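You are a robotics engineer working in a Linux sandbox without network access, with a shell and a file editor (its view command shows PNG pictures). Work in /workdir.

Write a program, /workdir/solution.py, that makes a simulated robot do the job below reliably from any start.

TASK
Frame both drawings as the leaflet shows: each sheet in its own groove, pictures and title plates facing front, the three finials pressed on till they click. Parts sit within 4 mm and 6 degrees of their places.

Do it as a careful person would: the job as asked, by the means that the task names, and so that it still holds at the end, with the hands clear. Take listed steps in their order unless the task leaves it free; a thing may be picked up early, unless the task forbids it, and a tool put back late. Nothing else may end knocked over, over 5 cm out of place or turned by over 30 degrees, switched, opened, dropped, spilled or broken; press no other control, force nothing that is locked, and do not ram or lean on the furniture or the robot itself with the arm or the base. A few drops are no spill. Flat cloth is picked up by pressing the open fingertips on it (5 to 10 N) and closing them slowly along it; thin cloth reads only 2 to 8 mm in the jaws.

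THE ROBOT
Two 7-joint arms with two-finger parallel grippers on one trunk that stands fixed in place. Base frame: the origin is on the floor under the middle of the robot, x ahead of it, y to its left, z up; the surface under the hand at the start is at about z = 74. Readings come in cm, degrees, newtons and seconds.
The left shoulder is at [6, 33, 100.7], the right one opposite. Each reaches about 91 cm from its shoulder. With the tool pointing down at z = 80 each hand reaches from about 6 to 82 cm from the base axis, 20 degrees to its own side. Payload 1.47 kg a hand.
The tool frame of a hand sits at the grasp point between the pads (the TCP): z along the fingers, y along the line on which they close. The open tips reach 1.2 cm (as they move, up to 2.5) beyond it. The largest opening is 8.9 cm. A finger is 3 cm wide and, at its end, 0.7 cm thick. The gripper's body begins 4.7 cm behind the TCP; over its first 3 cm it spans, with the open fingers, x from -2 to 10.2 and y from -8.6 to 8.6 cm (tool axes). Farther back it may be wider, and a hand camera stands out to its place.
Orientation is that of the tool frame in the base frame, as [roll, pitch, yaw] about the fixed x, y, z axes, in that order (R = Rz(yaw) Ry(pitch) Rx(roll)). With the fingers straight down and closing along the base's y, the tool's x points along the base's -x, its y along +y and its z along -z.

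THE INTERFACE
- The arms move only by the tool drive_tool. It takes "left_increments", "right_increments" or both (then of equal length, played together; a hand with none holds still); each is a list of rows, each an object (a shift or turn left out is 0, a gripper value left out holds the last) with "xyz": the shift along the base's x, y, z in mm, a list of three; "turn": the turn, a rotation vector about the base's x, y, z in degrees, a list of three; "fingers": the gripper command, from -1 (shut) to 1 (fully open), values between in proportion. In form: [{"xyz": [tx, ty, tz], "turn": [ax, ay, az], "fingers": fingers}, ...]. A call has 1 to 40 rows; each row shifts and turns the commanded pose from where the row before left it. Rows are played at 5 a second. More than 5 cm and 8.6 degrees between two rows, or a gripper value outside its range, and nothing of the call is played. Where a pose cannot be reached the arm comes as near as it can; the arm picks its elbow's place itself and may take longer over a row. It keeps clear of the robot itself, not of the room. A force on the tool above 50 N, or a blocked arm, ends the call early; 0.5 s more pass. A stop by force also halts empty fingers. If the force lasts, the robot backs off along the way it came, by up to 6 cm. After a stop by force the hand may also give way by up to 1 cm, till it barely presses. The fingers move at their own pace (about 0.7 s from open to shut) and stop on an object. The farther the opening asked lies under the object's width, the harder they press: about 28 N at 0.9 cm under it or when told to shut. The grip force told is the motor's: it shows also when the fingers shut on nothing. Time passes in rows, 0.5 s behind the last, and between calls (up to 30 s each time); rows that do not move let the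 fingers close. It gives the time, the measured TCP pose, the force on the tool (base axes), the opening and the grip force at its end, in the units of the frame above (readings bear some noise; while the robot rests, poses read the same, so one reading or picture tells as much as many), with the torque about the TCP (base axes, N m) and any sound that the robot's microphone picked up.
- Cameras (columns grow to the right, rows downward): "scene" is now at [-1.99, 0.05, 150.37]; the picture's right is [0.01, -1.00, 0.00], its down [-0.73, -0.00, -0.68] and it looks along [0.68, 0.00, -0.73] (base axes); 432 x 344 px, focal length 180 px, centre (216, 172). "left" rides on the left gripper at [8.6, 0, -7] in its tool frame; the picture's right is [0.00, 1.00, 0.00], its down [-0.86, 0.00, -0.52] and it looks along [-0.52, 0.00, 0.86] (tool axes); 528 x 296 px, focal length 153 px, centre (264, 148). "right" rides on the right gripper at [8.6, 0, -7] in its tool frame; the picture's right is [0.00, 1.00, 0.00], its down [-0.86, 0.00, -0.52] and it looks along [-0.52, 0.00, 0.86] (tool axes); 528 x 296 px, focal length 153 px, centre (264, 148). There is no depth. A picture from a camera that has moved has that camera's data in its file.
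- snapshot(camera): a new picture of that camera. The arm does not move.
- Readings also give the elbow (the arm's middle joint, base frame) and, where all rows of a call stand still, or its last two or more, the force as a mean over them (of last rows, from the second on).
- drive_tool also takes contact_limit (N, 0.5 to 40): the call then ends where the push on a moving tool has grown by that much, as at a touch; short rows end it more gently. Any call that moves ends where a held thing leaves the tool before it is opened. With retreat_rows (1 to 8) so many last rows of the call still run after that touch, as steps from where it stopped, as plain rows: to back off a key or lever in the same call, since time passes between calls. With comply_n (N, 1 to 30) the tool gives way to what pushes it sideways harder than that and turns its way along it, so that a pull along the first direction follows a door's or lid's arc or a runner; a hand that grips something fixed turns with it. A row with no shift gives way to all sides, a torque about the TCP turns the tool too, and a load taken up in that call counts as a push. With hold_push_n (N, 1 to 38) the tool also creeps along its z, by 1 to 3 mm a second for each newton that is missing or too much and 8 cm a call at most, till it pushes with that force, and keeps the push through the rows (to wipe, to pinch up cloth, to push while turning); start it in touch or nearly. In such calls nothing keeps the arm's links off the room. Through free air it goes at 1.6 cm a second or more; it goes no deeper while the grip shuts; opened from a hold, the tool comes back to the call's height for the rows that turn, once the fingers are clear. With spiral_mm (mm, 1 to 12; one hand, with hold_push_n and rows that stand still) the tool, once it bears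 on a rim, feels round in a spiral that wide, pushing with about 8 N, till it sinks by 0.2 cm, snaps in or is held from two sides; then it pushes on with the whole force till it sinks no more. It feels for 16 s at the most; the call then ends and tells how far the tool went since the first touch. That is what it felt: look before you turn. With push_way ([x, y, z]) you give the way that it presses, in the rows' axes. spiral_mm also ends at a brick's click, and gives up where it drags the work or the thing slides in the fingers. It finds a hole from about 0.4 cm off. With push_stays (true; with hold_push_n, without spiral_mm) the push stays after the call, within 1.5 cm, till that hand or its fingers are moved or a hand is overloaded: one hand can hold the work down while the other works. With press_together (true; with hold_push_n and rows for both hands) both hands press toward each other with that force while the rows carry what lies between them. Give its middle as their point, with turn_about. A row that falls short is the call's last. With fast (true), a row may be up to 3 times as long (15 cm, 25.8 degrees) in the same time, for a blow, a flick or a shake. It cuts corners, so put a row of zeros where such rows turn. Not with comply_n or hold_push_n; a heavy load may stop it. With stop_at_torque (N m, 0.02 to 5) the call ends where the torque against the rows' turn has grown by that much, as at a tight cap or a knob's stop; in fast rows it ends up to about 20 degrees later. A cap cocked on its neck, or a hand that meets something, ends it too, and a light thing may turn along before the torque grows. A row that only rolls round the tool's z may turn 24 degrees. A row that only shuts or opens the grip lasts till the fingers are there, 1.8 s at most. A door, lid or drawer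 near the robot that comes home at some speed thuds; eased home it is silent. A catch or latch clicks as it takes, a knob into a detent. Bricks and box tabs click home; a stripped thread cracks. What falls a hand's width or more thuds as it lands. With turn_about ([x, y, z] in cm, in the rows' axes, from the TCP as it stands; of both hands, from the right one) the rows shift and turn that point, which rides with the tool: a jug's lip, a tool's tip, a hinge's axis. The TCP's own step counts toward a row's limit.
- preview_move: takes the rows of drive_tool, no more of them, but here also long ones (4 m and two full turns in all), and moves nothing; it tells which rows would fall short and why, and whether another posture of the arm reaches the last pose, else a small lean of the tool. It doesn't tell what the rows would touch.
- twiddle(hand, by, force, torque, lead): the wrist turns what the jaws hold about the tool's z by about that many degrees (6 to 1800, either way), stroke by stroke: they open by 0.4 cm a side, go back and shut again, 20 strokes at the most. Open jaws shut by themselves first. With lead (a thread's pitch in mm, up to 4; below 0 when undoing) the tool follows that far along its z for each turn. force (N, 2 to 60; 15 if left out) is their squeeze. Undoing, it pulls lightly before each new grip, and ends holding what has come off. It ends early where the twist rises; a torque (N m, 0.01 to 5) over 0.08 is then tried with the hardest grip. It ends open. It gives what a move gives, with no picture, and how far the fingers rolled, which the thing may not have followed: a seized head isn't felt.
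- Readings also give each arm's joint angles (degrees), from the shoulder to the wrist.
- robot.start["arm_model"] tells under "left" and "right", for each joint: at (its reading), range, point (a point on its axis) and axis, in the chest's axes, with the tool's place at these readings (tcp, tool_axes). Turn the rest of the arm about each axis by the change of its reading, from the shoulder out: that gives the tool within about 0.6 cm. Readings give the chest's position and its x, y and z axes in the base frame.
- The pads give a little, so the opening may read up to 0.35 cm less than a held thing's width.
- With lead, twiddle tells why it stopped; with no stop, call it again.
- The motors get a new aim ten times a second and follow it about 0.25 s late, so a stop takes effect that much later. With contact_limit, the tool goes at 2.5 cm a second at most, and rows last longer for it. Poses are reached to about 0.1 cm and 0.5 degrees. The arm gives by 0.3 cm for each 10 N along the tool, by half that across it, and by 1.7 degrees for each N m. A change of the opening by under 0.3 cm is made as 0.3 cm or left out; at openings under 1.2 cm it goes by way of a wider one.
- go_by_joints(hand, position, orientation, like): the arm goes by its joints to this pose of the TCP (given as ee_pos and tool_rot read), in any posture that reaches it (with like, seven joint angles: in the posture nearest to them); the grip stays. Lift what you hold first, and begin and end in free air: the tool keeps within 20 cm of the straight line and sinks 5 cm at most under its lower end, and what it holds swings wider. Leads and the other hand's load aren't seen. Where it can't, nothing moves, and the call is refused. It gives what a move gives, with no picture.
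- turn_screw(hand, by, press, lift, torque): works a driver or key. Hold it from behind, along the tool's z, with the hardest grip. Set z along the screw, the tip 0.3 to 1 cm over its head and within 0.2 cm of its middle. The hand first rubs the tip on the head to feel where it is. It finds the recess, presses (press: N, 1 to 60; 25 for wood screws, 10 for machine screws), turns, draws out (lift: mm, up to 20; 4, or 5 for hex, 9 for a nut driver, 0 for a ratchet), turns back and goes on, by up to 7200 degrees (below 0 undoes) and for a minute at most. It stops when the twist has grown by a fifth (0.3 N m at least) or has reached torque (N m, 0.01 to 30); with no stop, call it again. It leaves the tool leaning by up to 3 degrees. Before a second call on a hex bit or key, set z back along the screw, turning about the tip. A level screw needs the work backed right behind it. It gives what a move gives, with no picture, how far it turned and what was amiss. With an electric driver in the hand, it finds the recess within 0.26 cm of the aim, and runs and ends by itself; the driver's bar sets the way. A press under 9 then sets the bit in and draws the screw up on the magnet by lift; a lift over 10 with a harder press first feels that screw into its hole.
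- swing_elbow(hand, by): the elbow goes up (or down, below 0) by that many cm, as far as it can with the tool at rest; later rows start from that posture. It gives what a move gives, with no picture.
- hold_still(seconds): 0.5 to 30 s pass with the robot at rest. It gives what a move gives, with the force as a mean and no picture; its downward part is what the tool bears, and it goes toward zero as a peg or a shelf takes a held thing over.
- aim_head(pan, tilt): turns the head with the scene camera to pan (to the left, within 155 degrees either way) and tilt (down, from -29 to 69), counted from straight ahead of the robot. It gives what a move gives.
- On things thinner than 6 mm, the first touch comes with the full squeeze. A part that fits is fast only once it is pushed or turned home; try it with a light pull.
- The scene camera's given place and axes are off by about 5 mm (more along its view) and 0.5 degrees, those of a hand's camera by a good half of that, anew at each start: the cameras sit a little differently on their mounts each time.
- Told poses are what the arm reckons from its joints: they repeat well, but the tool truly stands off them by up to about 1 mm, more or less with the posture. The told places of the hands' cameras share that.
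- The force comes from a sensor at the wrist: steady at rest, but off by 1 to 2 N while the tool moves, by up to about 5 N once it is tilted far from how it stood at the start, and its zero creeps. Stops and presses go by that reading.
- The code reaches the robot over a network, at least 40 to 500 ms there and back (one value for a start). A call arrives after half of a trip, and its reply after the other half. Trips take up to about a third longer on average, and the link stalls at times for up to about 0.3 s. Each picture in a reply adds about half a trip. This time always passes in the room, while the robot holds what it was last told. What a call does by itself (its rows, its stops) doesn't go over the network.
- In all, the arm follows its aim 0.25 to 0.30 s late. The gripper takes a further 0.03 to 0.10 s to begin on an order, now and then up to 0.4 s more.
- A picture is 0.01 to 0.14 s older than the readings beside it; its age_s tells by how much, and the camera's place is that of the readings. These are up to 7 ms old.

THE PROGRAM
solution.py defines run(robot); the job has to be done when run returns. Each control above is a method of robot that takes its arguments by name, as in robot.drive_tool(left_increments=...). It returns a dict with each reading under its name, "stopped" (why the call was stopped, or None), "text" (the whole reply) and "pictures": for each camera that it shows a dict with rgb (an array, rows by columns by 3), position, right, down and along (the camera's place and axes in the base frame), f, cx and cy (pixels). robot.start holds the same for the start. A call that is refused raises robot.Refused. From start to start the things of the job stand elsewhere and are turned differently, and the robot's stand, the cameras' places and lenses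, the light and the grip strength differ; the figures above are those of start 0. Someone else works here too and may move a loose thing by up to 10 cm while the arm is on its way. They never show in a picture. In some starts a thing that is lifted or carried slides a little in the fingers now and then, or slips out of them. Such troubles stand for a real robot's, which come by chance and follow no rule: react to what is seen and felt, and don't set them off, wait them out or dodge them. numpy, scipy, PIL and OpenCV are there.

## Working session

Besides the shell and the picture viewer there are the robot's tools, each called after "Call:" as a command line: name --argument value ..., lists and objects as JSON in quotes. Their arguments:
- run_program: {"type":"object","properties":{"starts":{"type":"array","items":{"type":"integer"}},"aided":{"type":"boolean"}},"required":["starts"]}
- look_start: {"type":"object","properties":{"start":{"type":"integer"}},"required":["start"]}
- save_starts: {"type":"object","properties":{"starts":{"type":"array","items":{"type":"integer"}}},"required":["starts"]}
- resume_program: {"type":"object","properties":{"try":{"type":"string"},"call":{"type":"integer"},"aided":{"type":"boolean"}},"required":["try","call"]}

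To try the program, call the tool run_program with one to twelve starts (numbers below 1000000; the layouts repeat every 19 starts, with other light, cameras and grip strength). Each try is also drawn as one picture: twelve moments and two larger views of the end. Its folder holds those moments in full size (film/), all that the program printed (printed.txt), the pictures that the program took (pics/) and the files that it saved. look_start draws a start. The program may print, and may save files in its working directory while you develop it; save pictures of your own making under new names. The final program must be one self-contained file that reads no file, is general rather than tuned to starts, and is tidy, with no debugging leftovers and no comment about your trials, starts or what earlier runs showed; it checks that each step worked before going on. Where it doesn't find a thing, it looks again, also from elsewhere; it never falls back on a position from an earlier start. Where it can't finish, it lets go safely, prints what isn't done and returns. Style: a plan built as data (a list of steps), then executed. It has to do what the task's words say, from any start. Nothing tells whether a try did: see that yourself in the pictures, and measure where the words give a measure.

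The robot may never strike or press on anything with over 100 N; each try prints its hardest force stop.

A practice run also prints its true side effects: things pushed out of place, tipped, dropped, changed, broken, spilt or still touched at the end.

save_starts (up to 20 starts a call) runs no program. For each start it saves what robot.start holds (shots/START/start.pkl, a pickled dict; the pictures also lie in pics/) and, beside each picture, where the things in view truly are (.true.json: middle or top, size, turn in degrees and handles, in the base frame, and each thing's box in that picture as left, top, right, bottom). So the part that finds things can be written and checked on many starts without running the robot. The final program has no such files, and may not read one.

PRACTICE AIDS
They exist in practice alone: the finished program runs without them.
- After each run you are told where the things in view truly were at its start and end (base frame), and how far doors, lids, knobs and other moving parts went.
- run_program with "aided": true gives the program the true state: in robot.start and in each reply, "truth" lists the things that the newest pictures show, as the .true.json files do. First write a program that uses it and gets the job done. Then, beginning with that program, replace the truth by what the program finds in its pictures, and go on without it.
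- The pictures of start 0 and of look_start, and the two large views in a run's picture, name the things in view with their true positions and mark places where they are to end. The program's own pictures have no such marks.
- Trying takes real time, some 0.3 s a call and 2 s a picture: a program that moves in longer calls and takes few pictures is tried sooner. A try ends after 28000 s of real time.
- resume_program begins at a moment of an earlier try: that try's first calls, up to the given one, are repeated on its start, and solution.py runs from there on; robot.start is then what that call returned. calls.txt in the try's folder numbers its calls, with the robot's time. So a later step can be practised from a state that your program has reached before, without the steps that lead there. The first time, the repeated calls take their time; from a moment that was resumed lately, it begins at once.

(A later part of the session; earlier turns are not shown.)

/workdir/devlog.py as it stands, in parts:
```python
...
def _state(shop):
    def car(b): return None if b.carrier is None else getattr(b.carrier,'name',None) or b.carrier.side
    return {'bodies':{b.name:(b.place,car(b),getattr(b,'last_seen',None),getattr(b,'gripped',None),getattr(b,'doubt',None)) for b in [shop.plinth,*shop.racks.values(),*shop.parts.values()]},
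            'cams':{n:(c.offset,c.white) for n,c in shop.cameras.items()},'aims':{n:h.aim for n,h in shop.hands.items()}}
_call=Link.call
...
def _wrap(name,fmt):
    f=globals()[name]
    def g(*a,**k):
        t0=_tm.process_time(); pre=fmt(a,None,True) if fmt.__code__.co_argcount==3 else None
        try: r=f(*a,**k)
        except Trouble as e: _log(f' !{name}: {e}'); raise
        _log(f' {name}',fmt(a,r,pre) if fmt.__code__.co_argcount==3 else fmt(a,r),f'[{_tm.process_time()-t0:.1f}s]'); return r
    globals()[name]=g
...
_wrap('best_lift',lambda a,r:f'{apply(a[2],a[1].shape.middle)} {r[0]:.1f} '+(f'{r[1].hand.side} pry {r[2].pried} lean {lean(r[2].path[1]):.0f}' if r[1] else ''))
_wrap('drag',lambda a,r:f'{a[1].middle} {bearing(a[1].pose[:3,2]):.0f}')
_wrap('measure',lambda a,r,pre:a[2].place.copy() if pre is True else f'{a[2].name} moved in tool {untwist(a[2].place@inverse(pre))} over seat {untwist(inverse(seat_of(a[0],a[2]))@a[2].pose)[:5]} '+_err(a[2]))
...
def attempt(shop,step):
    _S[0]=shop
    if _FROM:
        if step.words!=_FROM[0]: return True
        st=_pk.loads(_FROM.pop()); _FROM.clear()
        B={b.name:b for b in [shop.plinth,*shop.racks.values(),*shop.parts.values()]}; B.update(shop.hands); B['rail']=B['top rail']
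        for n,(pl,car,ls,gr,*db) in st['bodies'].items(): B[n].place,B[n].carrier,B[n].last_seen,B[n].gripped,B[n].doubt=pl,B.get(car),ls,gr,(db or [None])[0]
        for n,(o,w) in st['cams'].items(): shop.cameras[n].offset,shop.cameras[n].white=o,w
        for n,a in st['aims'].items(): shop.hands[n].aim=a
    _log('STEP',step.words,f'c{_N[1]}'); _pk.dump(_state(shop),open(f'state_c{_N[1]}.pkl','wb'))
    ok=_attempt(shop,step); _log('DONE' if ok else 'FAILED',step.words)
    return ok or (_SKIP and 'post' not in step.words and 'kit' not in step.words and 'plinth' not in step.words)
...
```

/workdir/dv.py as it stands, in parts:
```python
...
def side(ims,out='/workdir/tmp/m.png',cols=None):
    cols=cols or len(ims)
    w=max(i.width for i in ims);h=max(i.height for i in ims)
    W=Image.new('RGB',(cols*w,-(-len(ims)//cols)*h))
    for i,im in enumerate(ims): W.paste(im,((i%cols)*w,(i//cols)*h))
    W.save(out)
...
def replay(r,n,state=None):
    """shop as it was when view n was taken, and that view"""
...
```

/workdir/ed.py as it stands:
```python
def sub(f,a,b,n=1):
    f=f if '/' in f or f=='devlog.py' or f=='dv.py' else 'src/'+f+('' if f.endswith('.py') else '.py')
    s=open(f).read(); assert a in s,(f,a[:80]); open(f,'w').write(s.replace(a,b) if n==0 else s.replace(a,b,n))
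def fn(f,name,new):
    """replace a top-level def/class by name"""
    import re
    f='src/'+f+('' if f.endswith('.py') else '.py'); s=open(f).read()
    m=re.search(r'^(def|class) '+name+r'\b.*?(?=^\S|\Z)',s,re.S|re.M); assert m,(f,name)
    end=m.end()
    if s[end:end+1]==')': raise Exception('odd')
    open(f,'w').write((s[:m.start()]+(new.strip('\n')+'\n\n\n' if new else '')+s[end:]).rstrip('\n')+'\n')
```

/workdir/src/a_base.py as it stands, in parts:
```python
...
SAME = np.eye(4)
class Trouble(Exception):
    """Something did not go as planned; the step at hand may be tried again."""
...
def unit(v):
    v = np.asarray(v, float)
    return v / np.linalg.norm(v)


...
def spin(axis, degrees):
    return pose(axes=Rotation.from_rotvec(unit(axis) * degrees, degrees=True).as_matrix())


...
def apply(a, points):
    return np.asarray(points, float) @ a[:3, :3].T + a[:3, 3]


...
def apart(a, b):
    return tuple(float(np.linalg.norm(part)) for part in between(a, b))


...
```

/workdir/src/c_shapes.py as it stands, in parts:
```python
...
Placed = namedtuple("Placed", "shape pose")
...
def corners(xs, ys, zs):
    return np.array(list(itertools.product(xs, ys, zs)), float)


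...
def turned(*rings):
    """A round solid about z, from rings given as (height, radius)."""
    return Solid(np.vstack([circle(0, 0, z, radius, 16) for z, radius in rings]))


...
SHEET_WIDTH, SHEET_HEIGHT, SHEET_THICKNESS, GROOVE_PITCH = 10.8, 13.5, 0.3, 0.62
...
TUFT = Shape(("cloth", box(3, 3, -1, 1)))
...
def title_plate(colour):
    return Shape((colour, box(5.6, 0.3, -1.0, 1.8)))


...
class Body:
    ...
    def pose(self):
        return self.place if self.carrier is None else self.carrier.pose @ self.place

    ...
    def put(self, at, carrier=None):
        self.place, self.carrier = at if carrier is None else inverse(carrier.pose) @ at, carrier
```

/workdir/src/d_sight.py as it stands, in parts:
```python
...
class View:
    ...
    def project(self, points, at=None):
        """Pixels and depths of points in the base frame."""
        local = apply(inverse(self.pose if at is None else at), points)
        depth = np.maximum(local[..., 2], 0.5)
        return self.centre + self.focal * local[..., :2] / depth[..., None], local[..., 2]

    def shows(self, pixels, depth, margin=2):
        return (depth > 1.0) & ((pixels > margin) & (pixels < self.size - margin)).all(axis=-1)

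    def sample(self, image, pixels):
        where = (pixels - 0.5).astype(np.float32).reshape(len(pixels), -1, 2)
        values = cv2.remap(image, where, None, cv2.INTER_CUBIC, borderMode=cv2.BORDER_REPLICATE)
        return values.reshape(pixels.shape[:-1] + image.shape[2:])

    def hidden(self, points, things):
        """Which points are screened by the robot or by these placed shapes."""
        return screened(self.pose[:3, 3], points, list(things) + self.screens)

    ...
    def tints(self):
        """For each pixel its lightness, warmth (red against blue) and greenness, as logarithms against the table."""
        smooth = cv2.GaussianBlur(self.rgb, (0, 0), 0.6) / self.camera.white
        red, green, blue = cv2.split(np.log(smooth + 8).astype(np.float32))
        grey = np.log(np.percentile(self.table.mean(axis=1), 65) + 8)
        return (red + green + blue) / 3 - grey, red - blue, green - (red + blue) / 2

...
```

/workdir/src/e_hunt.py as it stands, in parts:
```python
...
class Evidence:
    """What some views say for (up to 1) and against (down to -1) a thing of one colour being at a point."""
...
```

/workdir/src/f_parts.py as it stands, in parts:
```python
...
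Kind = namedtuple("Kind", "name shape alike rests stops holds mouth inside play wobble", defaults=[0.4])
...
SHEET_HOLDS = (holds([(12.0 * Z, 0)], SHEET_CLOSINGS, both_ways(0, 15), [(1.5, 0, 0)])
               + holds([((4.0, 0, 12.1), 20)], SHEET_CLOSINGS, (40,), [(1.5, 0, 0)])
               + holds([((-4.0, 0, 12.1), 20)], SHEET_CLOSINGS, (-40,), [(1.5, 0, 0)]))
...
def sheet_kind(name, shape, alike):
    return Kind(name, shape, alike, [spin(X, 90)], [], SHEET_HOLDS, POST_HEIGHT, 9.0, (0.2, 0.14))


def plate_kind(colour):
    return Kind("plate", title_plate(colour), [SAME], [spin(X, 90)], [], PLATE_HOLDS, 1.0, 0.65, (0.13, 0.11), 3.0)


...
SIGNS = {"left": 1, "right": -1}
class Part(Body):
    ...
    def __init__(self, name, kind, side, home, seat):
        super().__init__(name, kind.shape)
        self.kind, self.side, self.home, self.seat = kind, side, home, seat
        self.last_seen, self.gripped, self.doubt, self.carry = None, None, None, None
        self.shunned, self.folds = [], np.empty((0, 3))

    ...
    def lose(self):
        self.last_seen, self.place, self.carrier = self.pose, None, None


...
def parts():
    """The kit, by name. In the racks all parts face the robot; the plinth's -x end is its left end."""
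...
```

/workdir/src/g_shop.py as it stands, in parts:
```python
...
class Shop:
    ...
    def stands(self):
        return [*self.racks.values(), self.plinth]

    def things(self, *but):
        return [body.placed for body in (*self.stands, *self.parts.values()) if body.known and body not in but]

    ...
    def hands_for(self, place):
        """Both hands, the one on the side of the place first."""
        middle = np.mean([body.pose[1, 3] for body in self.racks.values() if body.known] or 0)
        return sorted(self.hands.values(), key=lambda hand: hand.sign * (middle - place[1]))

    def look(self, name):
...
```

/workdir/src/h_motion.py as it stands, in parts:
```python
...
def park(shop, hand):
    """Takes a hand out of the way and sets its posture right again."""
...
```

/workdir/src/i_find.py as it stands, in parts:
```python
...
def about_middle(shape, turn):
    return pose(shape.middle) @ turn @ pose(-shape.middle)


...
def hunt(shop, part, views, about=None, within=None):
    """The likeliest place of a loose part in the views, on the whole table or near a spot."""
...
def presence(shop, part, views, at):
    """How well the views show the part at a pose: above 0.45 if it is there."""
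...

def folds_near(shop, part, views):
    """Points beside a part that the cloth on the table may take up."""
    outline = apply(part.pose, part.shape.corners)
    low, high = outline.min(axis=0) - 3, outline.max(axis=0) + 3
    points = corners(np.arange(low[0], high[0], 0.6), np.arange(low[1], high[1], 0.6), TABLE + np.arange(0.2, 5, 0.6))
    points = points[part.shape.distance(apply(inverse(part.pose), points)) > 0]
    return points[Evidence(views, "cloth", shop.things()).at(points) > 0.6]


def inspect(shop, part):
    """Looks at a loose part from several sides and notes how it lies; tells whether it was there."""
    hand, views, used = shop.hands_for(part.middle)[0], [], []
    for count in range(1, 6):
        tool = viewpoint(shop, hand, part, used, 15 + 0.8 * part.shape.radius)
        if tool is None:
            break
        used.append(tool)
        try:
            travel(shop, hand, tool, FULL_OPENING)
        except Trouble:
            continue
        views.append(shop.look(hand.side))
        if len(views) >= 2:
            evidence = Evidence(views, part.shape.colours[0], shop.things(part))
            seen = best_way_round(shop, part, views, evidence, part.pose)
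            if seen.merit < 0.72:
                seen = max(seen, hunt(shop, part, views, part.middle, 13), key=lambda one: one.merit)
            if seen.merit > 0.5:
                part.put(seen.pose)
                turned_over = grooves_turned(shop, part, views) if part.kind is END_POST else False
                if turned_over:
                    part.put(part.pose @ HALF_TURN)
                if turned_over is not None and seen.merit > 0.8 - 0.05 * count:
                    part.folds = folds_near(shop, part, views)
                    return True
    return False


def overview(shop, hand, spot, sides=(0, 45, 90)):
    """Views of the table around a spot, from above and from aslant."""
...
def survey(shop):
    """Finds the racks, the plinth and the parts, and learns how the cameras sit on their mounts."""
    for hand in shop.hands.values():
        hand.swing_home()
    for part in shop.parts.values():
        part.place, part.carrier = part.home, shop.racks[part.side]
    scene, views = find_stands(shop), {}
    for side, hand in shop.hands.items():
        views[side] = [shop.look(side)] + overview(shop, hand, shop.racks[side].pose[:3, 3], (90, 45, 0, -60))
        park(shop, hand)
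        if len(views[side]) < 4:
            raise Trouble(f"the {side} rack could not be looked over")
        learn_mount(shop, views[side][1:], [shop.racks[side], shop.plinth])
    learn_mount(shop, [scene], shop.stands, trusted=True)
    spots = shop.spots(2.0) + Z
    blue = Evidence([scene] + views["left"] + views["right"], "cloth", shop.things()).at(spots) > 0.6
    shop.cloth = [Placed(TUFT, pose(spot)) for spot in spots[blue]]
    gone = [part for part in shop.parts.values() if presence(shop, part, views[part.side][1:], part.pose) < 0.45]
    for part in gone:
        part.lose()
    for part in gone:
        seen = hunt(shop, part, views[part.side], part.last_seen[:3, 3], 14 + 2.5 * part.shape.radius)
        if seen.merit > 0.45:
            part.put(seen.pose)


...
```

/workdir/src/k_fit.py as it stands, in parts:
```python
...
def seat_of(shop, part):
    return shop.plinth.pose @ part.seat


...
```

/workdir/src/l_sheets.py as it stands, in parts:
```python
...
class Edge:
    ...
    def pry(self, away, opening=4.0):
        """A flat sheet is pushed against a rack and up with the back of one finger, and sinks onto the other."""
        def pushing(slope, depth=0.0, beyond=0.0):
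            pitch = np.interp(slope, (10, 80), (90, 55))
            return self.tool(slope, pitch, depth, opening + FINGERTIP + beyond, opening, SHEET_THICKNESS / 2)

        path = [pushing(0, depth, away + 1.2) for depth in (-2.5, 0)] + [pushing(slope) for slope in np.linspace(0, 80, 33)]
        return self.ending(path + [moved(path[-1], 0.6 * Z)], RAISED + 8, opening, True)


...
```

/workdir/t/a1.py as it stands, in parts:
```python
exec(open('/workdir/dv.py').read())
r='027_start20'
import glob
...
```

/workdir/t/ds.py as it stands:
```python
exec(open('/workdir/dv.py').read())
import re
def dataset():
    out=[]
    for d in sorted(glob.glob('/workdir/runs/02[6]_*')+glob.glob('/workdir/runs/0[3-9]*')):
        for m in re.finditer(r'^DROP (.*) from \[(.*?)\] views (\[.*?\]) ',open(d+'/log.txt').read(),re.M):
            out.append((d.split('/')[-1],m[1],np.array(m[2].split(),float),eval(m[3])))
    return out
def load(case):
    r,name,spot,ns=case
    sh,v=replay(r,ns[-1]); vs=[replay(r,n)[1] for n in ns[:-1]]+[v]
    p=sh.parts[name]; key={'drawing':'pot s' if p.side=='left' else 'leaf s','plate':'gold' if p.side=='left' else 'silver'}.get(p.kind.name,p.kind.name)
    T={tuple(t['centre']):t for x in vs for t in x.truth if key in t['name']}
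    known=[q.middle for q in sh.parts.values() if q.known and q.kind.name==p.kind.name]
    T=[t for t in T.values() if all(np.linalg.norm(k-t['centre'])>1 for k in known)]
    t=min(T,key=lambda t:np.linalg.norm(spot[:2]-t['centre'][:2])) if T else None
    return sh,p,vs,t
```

```bash
cd /workdir && cat runs/035_start26/log.txt | grep -v -E " view |best_way|go_by" | cut -c1-170 | head -50
```

```text
STEP fit the left backing c152
   c153 t330.0 drive r n25 [34.02, -38.43, 108.22] F [-0.2, -0.6, 0.1] op 3.96  
   c155 t339.4 drive l n15 [44.85, 23.93, 84.81] F [-0.3, -0.2, 0.5] op 8.84  
   c157 t343.4 drive l n15 [39.26, 18.31, 84.82] F [-0.1, -0.1, 0.1] op 8.84  
 inspect left backing True err [-0.74  0.    0.04] yaw -179.9 tilt 90 [0.5s]
 choose_carry False [0.0s]
 best_lift [40.76 23.9  74.14] 7.5 right pry True lean 0 [0.1s]
   c159 t349.2 drive l n25 [34.54, 39.98, 107.66] F [-0.4, -0.2, 0.7] op 8.84  
   c161 t361.2 drive r n27 [30.2, 23.76, 79.03] F [0.0, -0.6, 0.0] op 3.96  
   c162 t362.3 drive r n2 [30.18, 23.75, 79.0] F [-0.1, -0.7, 0.1] op 3.96  
   c163 t366.1 drive r n16 [30.11, 23.94, 76.47] F [-0.1, -0.5, 0.6] op 3.96 stopped in row 16 (right hand): the force on  
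   c164 t368.0 drive r n6 [32.2, 23.83, 76.46] F [-2.6, -0.6, 0.2] op 3.96  
   c165 t376.3 drive r n36 [42.81, 23.86, 88.23] F [-0.1, -0.2, -0.2] op 4.0  
TRUTH [45.1, 23.8, 80.1] 90.0 26 [74.0, 86.3]
   c167 t378.2 drive r n4 [43.77, 23.88, 87.54] F [-0.2, -0.3, -0.1] op 4.0  
TRUTH [45.2, 23.9, 80.2] 90.0 25 [74.0, 86.4]
   c169 t379.6 drive r n1 [43.69, 23.9, 87.49] F [-2.2, 0.0, 0.0] op 0.32  
   c170 t381.0 drive r n3 [43.8, 23.82, 89.5] F [0.2, -0.6, -0.6] op 0.28  
   c171 t384.7 drive r n14 [53.49, 2.12, 107.88] F [-0.4, -0.5, -0.2] op 0.28  
 anchor plinth share 0.81 len 84 at [51.32 -3.7  76.39] -88.8 err [ 0.02  0.1  -0.01] yaw 0.2 tilt 0 [0.1s]
 measure left backing moved in tool [ 0.11  0.02 -0.45 -0.06 -0.36  0.05] over seat [ 0.35 -0.01 17.51  0.04 -0.58] err [0.01 0.06 0.06] yaw 179.9 tilt 0 [0.2s]
   c174 t387.2 drive r n3 [53.55, 2.38, 104.93] F [-0.6, -0.4, 0.3] op 0.28  
   c175 t388.0 drive r n1 [53.54, 2.37, 104.94] F [-0.4, -0.5, 0.0] op 0.28  
 anchor plinth share 0.79 len 91 at [51.31 -3.72 76.4 ] -88.9 err [ 0.01  0.08 -0.  ] yaw 0.1 tilt 0 [0.1s]
 measure left backing moved in tool [-0.04 -0.01  0.04 -0.   -0.06  0.  ] over seat [-0.08  0.02 14.53 -0.06  0.27] err [-0.06  0.07  0.08] yaw -179.6 tilt 0 [0.2s]
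   c178 t389.8 drive r n2 [53.55, 2.39, 104.34] F [-0.2, -0.5, -0.3] op 0.28  
   c179 t392.0 drive r n8 [53.48, 2.39, 102.85] F [-0.4, -0.3, -0.5] op 0.28  
   c180 t398.2 drive r n27 [53.49, 2.36, 90.48] F [-0.3, -0.2, 0.1] op 0.28 stopped in row 27 (right hand): the force on  
 insert left backing height 0.07 [0.6s]
   c181 t399.7 drive r n1 [53.48, 2.36, 90.48] F [-0.3, -0.1, 0.2] op 2.2  
   c182 t401.0 drive r n3 [53.49, 2.35, 92.0] F [-0.4, -0.2, 0.2] op 2.2  
   c183 t402.1 drive r n2 [53.48, 2.37, 95.03] F [-0.2, -0.2, 0.4] op 2.2  
 anchor plinth share 0.80 len 169 at [51.3  -3.71 76.39] -89.0 err [ 0.    0.09 -0.01] yaw 0.0 tilt 0 [0.1s]
 presence left backing 0.84 [0.0s]
```

```bash
cd /workdir && ./py - <<'E'
from ed import *
sub('src/l_sheets.py','away + 1.2','away + 1.5')
sub('src/f_parts.py','return Kind(name, shape, alike, [spin(X, 90)], [], SHEET_HOLDS','return Kind(name, shape, alike, [spin(X, 90), SAME, spin(Y, 90)], [], SHEET_HOLDS')
sub('src/f_parts.py','title_plate(colour), [SAME], [spin(X, 90)]','title_plate(colour), [SAME], [spin(X, 90), SAME]')
E
cat > t/a6.py <<'E'
exec(open('/workdir/t/ds.py').read())
D=dataset()
sel=[int(a) for a in sys.argv[1:]] or range(len(D))
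for i in sel:
    sh,p,vs,t=load(D[i])
    if t is None: continue
    home=sh.racks[p.side].pose@p.home; seat=seat_of(sh,p)
    t0=time.time(); s=hunt(sh,p,vs[:4],D[i][2],26); m=apply(s.pose,p.shape.middle); zz=apply(s.pose,p.shape.corners)[:,2]
    ev=Evidence(vs[1:4],p.shape.colours[0],sh.things(p))
    print(i,p.name,f'home {np.linalg.norm(apply(home,p.shape.middle)-t["centre"]):.1f} {presence(sh,p,vs[1:4],home):.2f} seat {presence(sh,p,vs[1:4],seat):.2f} merit {s.merit:.2f} err',m-t['centre'],'z',np.array([zz.min(),zz.max()])-t['foot_top_z'],f'[{time.time()-t0:.0f}s]',flush=True)
E
./py t/a6.py
```

```text
0 right backing home 37.2 0.01 seat 0.30 merit 0.95 err [-0.13 -0.09  0.06] z [-0.01  0.02] [6s]
1 left drawing home 2.9 0.59 seat 0.44 merit 0.86 err [-0.11 -0.04 -0.01] z [-0.01 -0.01] [7s]
2 right drawing home 0.3 0.62 seat 0.45 merit 0.47 err [17.89 21.55 13.56] z [12.1  14.92] [5s]
3 left mount home 11.7 0.18 seat 0.57 merit 0.81 err [-0.1  -0.04 -0.17] z [-0.02 -0.21] [6s]
4 left pane home 0.2 0.56 seat 0.62 merit 0.73 err [-0.01 -0.12  0.08] z [-0.04  0.11] [6s]
6 left title plate home 2.1 0.40 seat 0.53 merit 0.92 err [-0.06 -0.09  0.1 ] z [0.05 0.05] [4s]
7 right backing home 1.6 0.32 seat 0.28 merit 0.68 err [-0.29  0.09  0.05] z [ 0.04 -0.03] [6s]
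8 left drawing home 14.3 0.38 seat 0.46 merit 0.79 err [-0.08  0.01  0.05] z [0.14 0.06] [6s]
9 right mount home 25.3 0.10 seat 0.39 merit 0.77 err [-0.36 -0.01  0.36] z [0.29 0.42] [7s]
10 right title plate home 2.1 0.73 seat 0.67 merit 0.69 err [-0.11  0.01 -0.21] z [ 0.04 -0.56] [4s]
11 right backing home 2.4 0.12 seat 0.39 merit 0.62 err [-0.29  0.03  0.24] z [0.21 0.16] [6s]
12 left drawing home 32.6 0.29 seat 0.39 merit 0.92 err [-0.34  0.02  0.07] z [ 0.1  -0.06] [6s]
13 right drawing home 19.6 0.57 seat 0.43 merit 0.93 err [-0.03 -0.03  0.27] z [0.2  0.34] [5s]
14 left pane home 9.0 0.38 seat 0.80 merit 0.56 err [-0.36 -0.09 -0.33] z [-0.79  0.03] [6s]
15 top rail home 19.1 0.05 seat 0.24 merit 0.85 err [ 0.01 -0.11 -0.02] z [-0.03 -0.01] [3s]
16 left backing home 2.7 0.34 seat 0.42 merit 0.78 err [-0.07 -0.05  0.1 ] z [0.04 0.05] [6s]
17 right backing home 10.3 0.12 seat 0.25 merit 0.32 err [-16.04   8.68   7.01] z [ 1.86 12.17] [6s]
18 right pane home 0.1 0.68 seat 0.55 merit 0.51 err [-0.06 -0.1   0.12] z [0.16 0.19] [6s]
19 left title plate home 0.2 0.92 seat 0.50 merit 0.73 err [ 0.05 -0.01  0.06] z [-0.02  0.14] [4s]
20 left title plate home 24.0 0.37 seat 0.67 merit 0.94 err [-0.01  0.05  0.01] z [0.01 0.01] [4s]
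21 top rail home 42.0 -0.02 seat 0.32 merit 0.89 err [-0.07  0.07  0.03] z [0.02 0.03] [4s]
22 left title plate home 11.7 0.31 seat 0.60 merit 0.86 err [-0.06  0.12 -0.12] z [-0.08 -0.15] [4s]
23 right title plate home 43.1 0.78 seat 0.80 merit 0.50 err [ 45.7   19.4  -31.96] z [-30.71 -33.21] [4s]
```

```bash
cd /workdir && cat > t/v.py <<'E'
exec(open('/workdir/t/ds.py').read())
def rect(v,at,n=(108,135),w=10.8,h=13.5,z0=0):
    xs=np.linspace(-w/2,w/2,n[0]); zs=np.linspace(h+z0,z0,n[1]); P=np.stack(np.broadcast_arrays(xs[None],-0.15,zs[:,None]),-1)
    px,d=v.project(apply(at,P)); return Image.fromarray(v.sample(v.rgb,px).clip(0,255).astype(np.uint8))
ims=[]
for r in ('027_start20','027_start23','027_start26','027_start29'):
    L=open(f'runs/{r}/log.txt').read()
    n=int(re.findall(r'view (\d+) scene',L[L.index('STEP fit the left drawing'):])[0])
    sh,v=replay(r,n); 
    ims.append(rect(v,sh.parts['left drawing'].pose)); ims.append(rect(v,sh.parts['right drawing'].pose))
    for k,side_ in ((5,'left'),(10,'right')):
        sh,v=replay(r,k); sh2,_=replay(r,12); v.camera=sh2.cameras[v.camera.name]; ims.append(rect(v,sh2.parts[side_+' drawing'].pose))
D=dataset()
for i in (8,12,13):
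    sh,p,vs,t=load(D[i]); s=hunt(sh,p,vs[:4],D[i][2],26)
    ims+=[rect(v,s.pose) for v in vs[:4]]
side(ims,cols=8)
E
./py t/v.py
```

```text
(no output)
```

View /workdir/tmp/m.png

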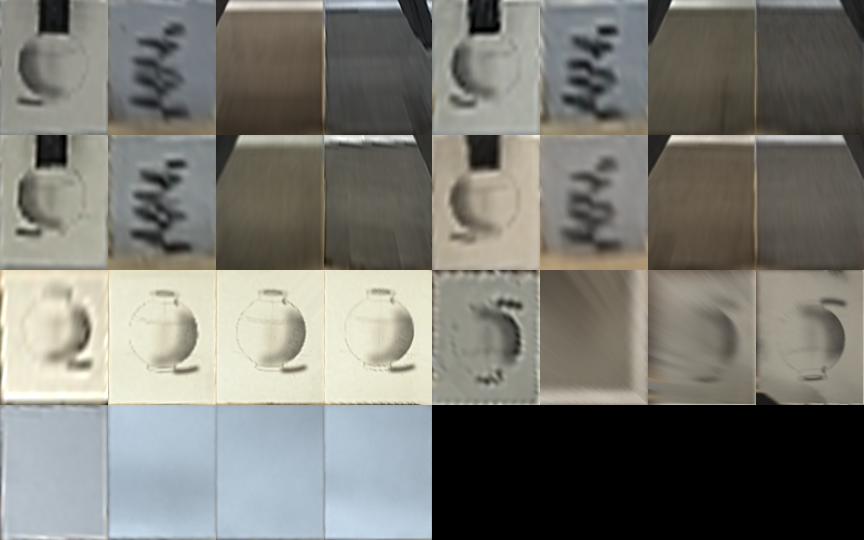

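```bash
cd /workdir && ./py - <<'E'
from ed import *
fn('src/k_fit.py','locate','''def whereabouts(shop, part):
    """The places where a lost part may be, likeliest first, each with what carries it there. Looks about as needed."""
    spot, rack, seat = part.last_seen[:3, 3], shop.racks[part.side], seat_of(shop, part)
    hand = shop.hands_for(spot)[0]
    park(shop, hand)
    views = [shop.look("scene")] + overview(shop, hand, spot)
    seen = hunt(shop, part, views, spot, 26)
    if seen.merit > 0.55:
        yield seen.pose, None
    for carrier, at in ((rack, rack.pose @ part.home), (shop.plinth, seat)):
        near = np.linalg.norm(at[:2, 3] - spot[:2]) < (12 if carrier is rack else 1.5)
        if near and len(part.shunned) < 2 and seen.merit < 0.75 and presence(shop, part, views[1:], at) > 0.5:
            yield at, carrier
    if 0.4 < seen.merit <= 0.55:
        yield seen.pose, None
    for hand in shop.hands_for(spot):
        views += [view for x in (45, 68) for view in overview(shop, hand, (x, 28 * hand.sign), (0, 90))]
        seen = hunt(shop, part, views)
        if seen.merit > 0.4:
            yield seen.pose, None


def locate(shop, part):
    """Makes sure of where a part is before it is reached for."""
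    if part.known and (part.carrier is not None or inspect(shop, part)):
        return
    if part.known:
        part.lose()
    for at, carrier in whereabouts(shop, part):
        part.put(right_way_round(shop, part, [], at, part.last_seen), carrier)
        if carrier is not None or inspect(shop, part):
            return
        part.place = None
    raise Trouble(f"the {part.name} is not to be found")
''')
sub('src/i_find.py','''def folds_near(''','''def ink(shop, part, views, at):
    """How much darker than its paper the front of a drawing at this pose is, on a grid; NaN where no view shows it."""
    points = apply(at, corners(np.linspace(-4.2, 4.2, 15), [-SHEET_THICKNESS / 2], np.linspace(2, 12, 18)))
    total, count = np.zeros(len(points)), np.zeros(len(points))
    for view in views:
        pixels, depth = view.project(points)
        seen = view.shows(pixels, depth) & ~view.hidden(points, shop.things(part))
        if unit(points.mean(axis=0) - view.pose[:3, 3]) @ at[:3, 1] > 0.35 and seen.mean() > 0.5:
            lightness = view.sample(cv2.GaussianBlur(view.tints[0], (0, 0), 0.3 * view.focal / depth.mean()), pixels)
            total, count = total + seen * (np.median(lightness[seen]) - lightness), count + seen
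    return total / np.where(count > 0, count, np.nan)


def resemblance(shop, part, views, at):
    """From -0.5 to 0.5, how well the views show the drawing's picture on a sheet at this pose; 0 if they do not tell."""
    both = np.array([part.picture, ink(shop, part, views, at)])
    both = both[:, ~np.isnan(both).any(axis=0)]
    if both.shape[1] < 80:
        return 0.0
    (learnt, shared), (_, seen) = np.cov(both)
    return shared / np.sqrt(learnt * max(seen, 0.2 * learnt)) - 0.5


def right_way_round(shop, part, views, at, before):
    """Of the poses with the same outline, the one that is turned least from before, unless a picture says otherwise.
    A plain sheet has its top at its higher end."""
    def merit(turned):
        told = turned[2, 2] if part.picture is None else resemblance(shop, part, views, turned)
        return told - 0.0005 * apart(turned, before)[1]

    turns = [SAME] + [about_middle(part.shape, spin(axis, 180)) for axis in (X, Y, Z) if part.shape.flat]
    return max((at @ turn for turn in turns), key=merit)


def lodge(shop, part, at):
    """Puts a part at a pose where it was seen, or into its home or its seat if that is where it stands."""
    part.put(at)
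    for carrier, place in ((shop.racks[part.side], part.home), (shop.plinth, part.seat)):
        there = carrier.pose @ place
        if np.linalg.norm(apply(there, part.shape.middle) - part.middle) < 0.35 and apart(there, at)[1] < 6:
            part.put(there, carrier)


def folds_near(''')
sub('src/i_find.py','''                part.put(seen.pose)
                turned_over''','''                part.put(right_way_round(shop, part, views, seen.pose, part.pose))
                turned_over''')
sub('src/i_find.py','''                    part.folds = folds_near(shop, part, views)
''','''                    part.folds = folds_near(shop, part, views)
                    lodge(shop, part, part.pose)
''')
sub('src/i_find.py','''    for part in gone:
        part.lose()
''','''    for part in shop.parts.values():
        if part in gone:
            part.lose()
        elif part.kind.name == "drawing":
            part.picture = ink(shop, part, [scene], part.pose)
''')
sub('src/f_parts.py','self.last_seen, self.gripped, self.doubt, self.carry = None, None, None, None','self.last_seen = self.gripped = self.doubt = self.carry = self.picture = None')
sub('devlog.py',"'cams':","'pics':{n:p.picture for n,p in shop.parts.items()},'cloth':[t.pose for t in shop.cloth],'cams':")
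sub('devlog.py',"        for n,a in st['aims']","        for n,p in st.get('pics',{}).items(): B[n].picture=p\n        shop.cloth=[Placed(TUFT,p) for p in st.get('cloth',[])]\n        for n,a in st['aims']")
sub('dv.py',"    for n,a in st['aims']","    for n,p in st.get('pics',{}).items(): B[n].picture=p\n    sh.cloth=[Placed(TUFT,p) for p in st.get('cloth',[])]\n    for n,a in st['aims']")
sub('devlog.py',"_wrap('drag'","_wrap('resemblance',lambda a,r:f'{r:.2f}')\n_wrap('drag'")
E
cat > t/b1.py <<'E'
exec(open('/workdir/t/ds.py').read())
def learn(r):
    sh,_=replay(r,12); _,v=replay(r,1); v.camera=sh.cameras['scene']
    return {s+' drawing':ink(sh,sh.parts[s+' drawing'],[v],sh.parts[s+' drawing'].pose) for s in SIGNS}
T=lambda p:[SAME]+[about_middle(p.shape,spin(a,180)) for a in (X,Y,Z)]
for r in ('027_start20','027_start23','027_start26','027_start29','027_start24','027_start35'):
    P=learn(r); L=open(f'runs/{r}/log.txt').read()
    for s in SIGNS:
        n=int(re.findall(r'view (\d+) scene',L[L.index(f'STEP fit the {s} drawing'):])[1])
        sh,v=replay(r,n); p=sh.parts[s+' drawing']; p.picture=P[p.name]
        print(r,s,np.array([resemblance(sh,p,[v],p.pose@t) for t in T(p)]),np.nanstd(p.picture).round(2),np.isnan(p.picture).sum())
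D=dataset()
for i in (1,8,12,13):
    sh,p,vs,t=load(D[i]); s=hunt(sh,p,vs[:4],D[i][2],26); p.picture=learn(D[i][0])[p.name]
    R=[s.pose@t for t in T(p)]
    print(i,np.array([resemblance(sh,p,vs[1:4],a) for a in R]),'turn',np.array([apart(a,p.last_seen)[1] for a in R]),'top',np.array([a[:3,2] for a in R[:1]]),t['tilt'],t['yaw'])
E
./py t/b1.py
```

```text
Traceback (most recent call last):
  File "<stdin>", line 2, in <module>
  File "/workdir/ed.py", line 7, in fn
    f='src/'+f+('' if f.endswith('.py') else '.py'); s=open(f).read()
                                                       ~~~~^^^
FileNotFoundError: [Errno 2] No such file or directory: 'src/src/k_fit.py'
Traceback (most recent call last):
  File "/workdir/t/b1.py", line 7, in <module>
    P=learn(r); L=open(f'runs/{r}/log.txt').read()
  File "/workdir/t/b1.py", line 4, in learn
    return {s+' drawing':ink(sh,sh.parts[s+' drawing'],[v],sh.parts[s+' drawing'].pose) for s in SIGNS}
                         ^^^
NameError: name 'ink' is not defined. Did you mean: 'Link'?
```

```bash
cd /workdir && cat ed.py && sed -i "s|f='src/'+f+('' if f.endswith('.py') else '.py')|f=f if f.startswith('src/') else 'src/'+f+('' if f.endswith('.py') else '.py')|" ed.py && ./py - <<'E'
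from ed import *
fn('src/k_fit.py','locate','''def whereabouts(shop, part):
    """The places where a lost part may be, likeliest first, each with what carries it there. Looks about as needed."""
    spot, rack, seat = part.last_seen[:3, 3], shop.racks[part.side], seat_of(shop, part)
    hand = shop.hands_for(spot)[0]
    park(shop, hand)
    views = [shop.look("scene")] + overview(shop, hand, spot)
    seen = hunt(shop, part, views, spot, 26)
    if seen.merit > 0.55:
        yield seen.pose, None
    for carrier, at in ((rack, rack.pose @ part.home), (shop.plinth, seat)):
        near = np.linalg.norm(at[:2, 3] - spot[:2]) < (12 if carrier is rack else 1.5)
        if near and len(part.shunned) < 2 and seen.merit < 0.75 and presence(shop, part, views[1:], at) > 0.5:
            yield at, carrier
    if 0.4 < seen.merit <= 0.55:
        yield seen.pose, None
    for hand in shop.hands_for(spot):
        views += [view for x in (45, 68) for view in overview(shop, hand, (x, 28 * hand.sign), (0, 90))]
        seen = hunt(shop, part, views)
        if seen.merit > 0.4:
            yield seen.pose, None


def locate(shop, part):
    """Makes sure of where a part is before it is reached for."""
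    if part.known and (part.carrier is not None or inspect(shop, part)):
        return
    if part.known:
        part.lose()
    for at, carrier in whereabouts(shop, part):
        part.put(at if carrier else right_way_round(shop, part, [], at, part.last_seen), carrier)
        if carrier or inspect(shop, part):
            return
        part.place = None
    raise Trouble(f"the {part.name} is not to be found")
''')
sub('src/i_find.py','''def folds_near(''','''def ink(shop, part, views, at):
    """How much darker than its paper the front of a drawing at this pose is, on a grid; NaN where no view shows it."""
    points = apply(at, corners(np.linspace(-4.2, 4.2, 15), [-SHEET_THICKNESS / 2], np.linspace(2, 12, 18)))
    total, count = np.zeros(len(points)), np.zeros(len(points))
    for view in views:
        pixels, depth = view.project(points)
        seen = view.shows(pixels, depth) & ~view.hidden(points, shop.things(part))
        if unit(points.mean(axis=0) - view.pose[:3, 3]) @ at[:3, 1] > 0.35 and seen.mean() > 0.5:
            lightness = view.sample(cv2.GaussianBlur(view.tints[0], (0, 0), 0.3 * view.focal / depth.mean()), pixels)
            total, count = total + seen * (np.median(lightness[seen]) - lightness), count + seen
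    return total / np.where(count > 0, count, np.nan)


def resemblance(shop, part, views, at):
    """From -0.5 to 0.5, how well the views show the drawing's picture on a sheet at this pose; 0 if they do not tell."""
    both = np.array([part.picture, ink(shop, part, views, at)])
    both = both[:, ~np.isnan(both).any(axis=0)]
    if both.shape[1] < 80:
        return 0.0
    (learnt, shared), (_, seen) = np.cov(both)
    return shared / np.sqrt(learnt * max(seen, 0.2 * learnt)) - 0.5


def right_way_round(shop, part, views, at, before):
    """Of the poses with the same outline, the one that is turned least from before, unless a picture says otherwise.
    A plain sheet has its top at its higher end."""
    def merit(turned):
        told = turned[2, 2] if part.picture is None else resemblance(shop, part, views, turned)
        return told - 0.0005 * apart(turned, before)[1]

    turns = [SAME] + [about_middle(part.shape, spin(axis, 180)) for axis in (X, Y, Z) if part.shape.flat]
    return max((at @ turn for turn in turns), key=merit)


def lodge(shop, part):
    """Where a loose part stands just as in its home or its seat, it is taken to be there."""
    for carrier, place in ((shop.racks[part.side], part.home), (shop.plinth, part.seat)):
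        there = carrier.pose @ place
        if np.linalg.norm(apply(there, part.shape.middle) - part.middle) < 0.35 and apart(there, part.pose)[1] < 6:
            part.put(there, carrier)


def folds_near(''')
sub('src/i_find.py','''                part.put(seen.pose)
                turned_over''','''                part.put(right_way_round(shop, part, views, seen.pose, part.pose))
                turned_over''')
sub('src/i_find.py','''                    part.folds = folds_near(shop, part, views)
''','''                    part.folds = folds_near(shop, part, views)
                    lodge(shop, part)
''')
sub('src/i_find.py','''    for part in gone:
        part.lose()
''','''    for part in shop.parts.values():
        if part in gone:
            part.lose()
        elif part.kind.name == "drawing":
            part.picture = ink(shop, part, [scene], part.pose)
''')
sub('src/f_parts.py','self.last_seen, self.gripped, self.doubt, self.carry = None, None, None, None','self.last_seen = self.gripped = self.doubt = self.carry = self.picture = None')
sub('devlog.py',"'cams':{","'pics':{n:p.picture for n,p in shop.parts.items()},'cloth':[t.pose for t in shop.cloth],'cams':{")
sub('devlog.py',"        for n,a in st['aims']","        for n,p in st.get('pics',{}).items(): B[n].picture=p\n        shop.cloth=[Placed(TUFT,p) for p in st.get('cloth',[])]\n        for n,a in st['aims']")
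sub('dv.py',"    for n,a in st['aims']","    for n,p in st.get('pics',{}).items(): B[n].picture=p\n    sh.cloth=[Placed(TUFT,p) for p in st.get('cloth',[])]\n    for n,a in st['aims']")
sub('devlog.py',"_wrap('drag'","_wrap('resemblance',lambda a,r:f'{r:.2f}')\n_wrap('drag'")
E
./py t/b1.py
```

```text
def sub(f,a,b,n=1):
    f=f if '/' in f or f=='devlog.py' or f=='dv.py' else 'src/'+f+('' if f.endswith('.py') else '.py')
    s=open(f).read(); assert a in s,(f,a[:80]); open(f,'w').write(s.replace(a,b) if n==0 else s.replace(a,b,n))
def fn(f,name,new):
    """replace a top-level def/class by name"""
    import re
    f='src/'+f+('' if f.endswith('.py') else '.py'); s=open(f).read()
    m=re.search(r'^(def|class) '+name+r'\b.*?(?=^\S|\Z)',s,re.S|re.M); assert m,(f,name)
    end=m.end()
    if s[end:end+1]==')': raise Exception('odd')
    open(f,'w').write((s[:m.start()]+(new.strip('\n')+'\n\n\n' if new else '')+s[end:]).rstrip('\n')+'\n')
027_start20 left [ 0.27  0.   -0.76  0.  ] 0.14 0
027_start20 right [0.3  0.   0.12 0.  ] 0.19 0
027_start23 left [ 0.24  0.   -0.67  0.  ] 0.13 0
027_start23 right [0.31 0.   0.07 0.  ] 0.2 0
027_start26 left [ 0.15  0.   -0.73  0.  ] 0.14 0
027_start26 right [0.36 0.   0.02 0.  ] 0.22 0
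027_start29 left [ 0.19  0.   -0.64  0.  ] 0.11 0
027_start29 right [0.33 0.   0.04 0.  ] 0.18 0
027_start24 left [ 0.24  0.   -0.66  0.  ] 0.13 0
027_start24 right [0.31 0.   0.13 0.  ] 0.18 0
027_start35 left [ 0.21  0.   -0.74  0.  ] 0.14 0
027_start35 right [0.21 0.   0.1  0.  ] 0.18 0
1 [0. 0. 0. 0.] turn [177.69  89.89 177.26  90.22] top [[-0.09  1.    0.  ]] 90 162.0
8 [ 0.   -0.81  0.    0.35] turn [179.27 179.14  68.96 111.05] top [[ 0.93  0.04 -0.36]] 111 -88.0
12 [-0.94  0.    0.37  0.  ] turn [137.97 172.9   43.11 174.25] top [[ 0.07  0.67 -0.74]] 42 -90.0
13 [ 0.   -0.46  0.   -0.5 ] turn [108.6   71.67 175.18 177.44] top [[-0.94  0.11 -0.32]] 109 -97.0
```

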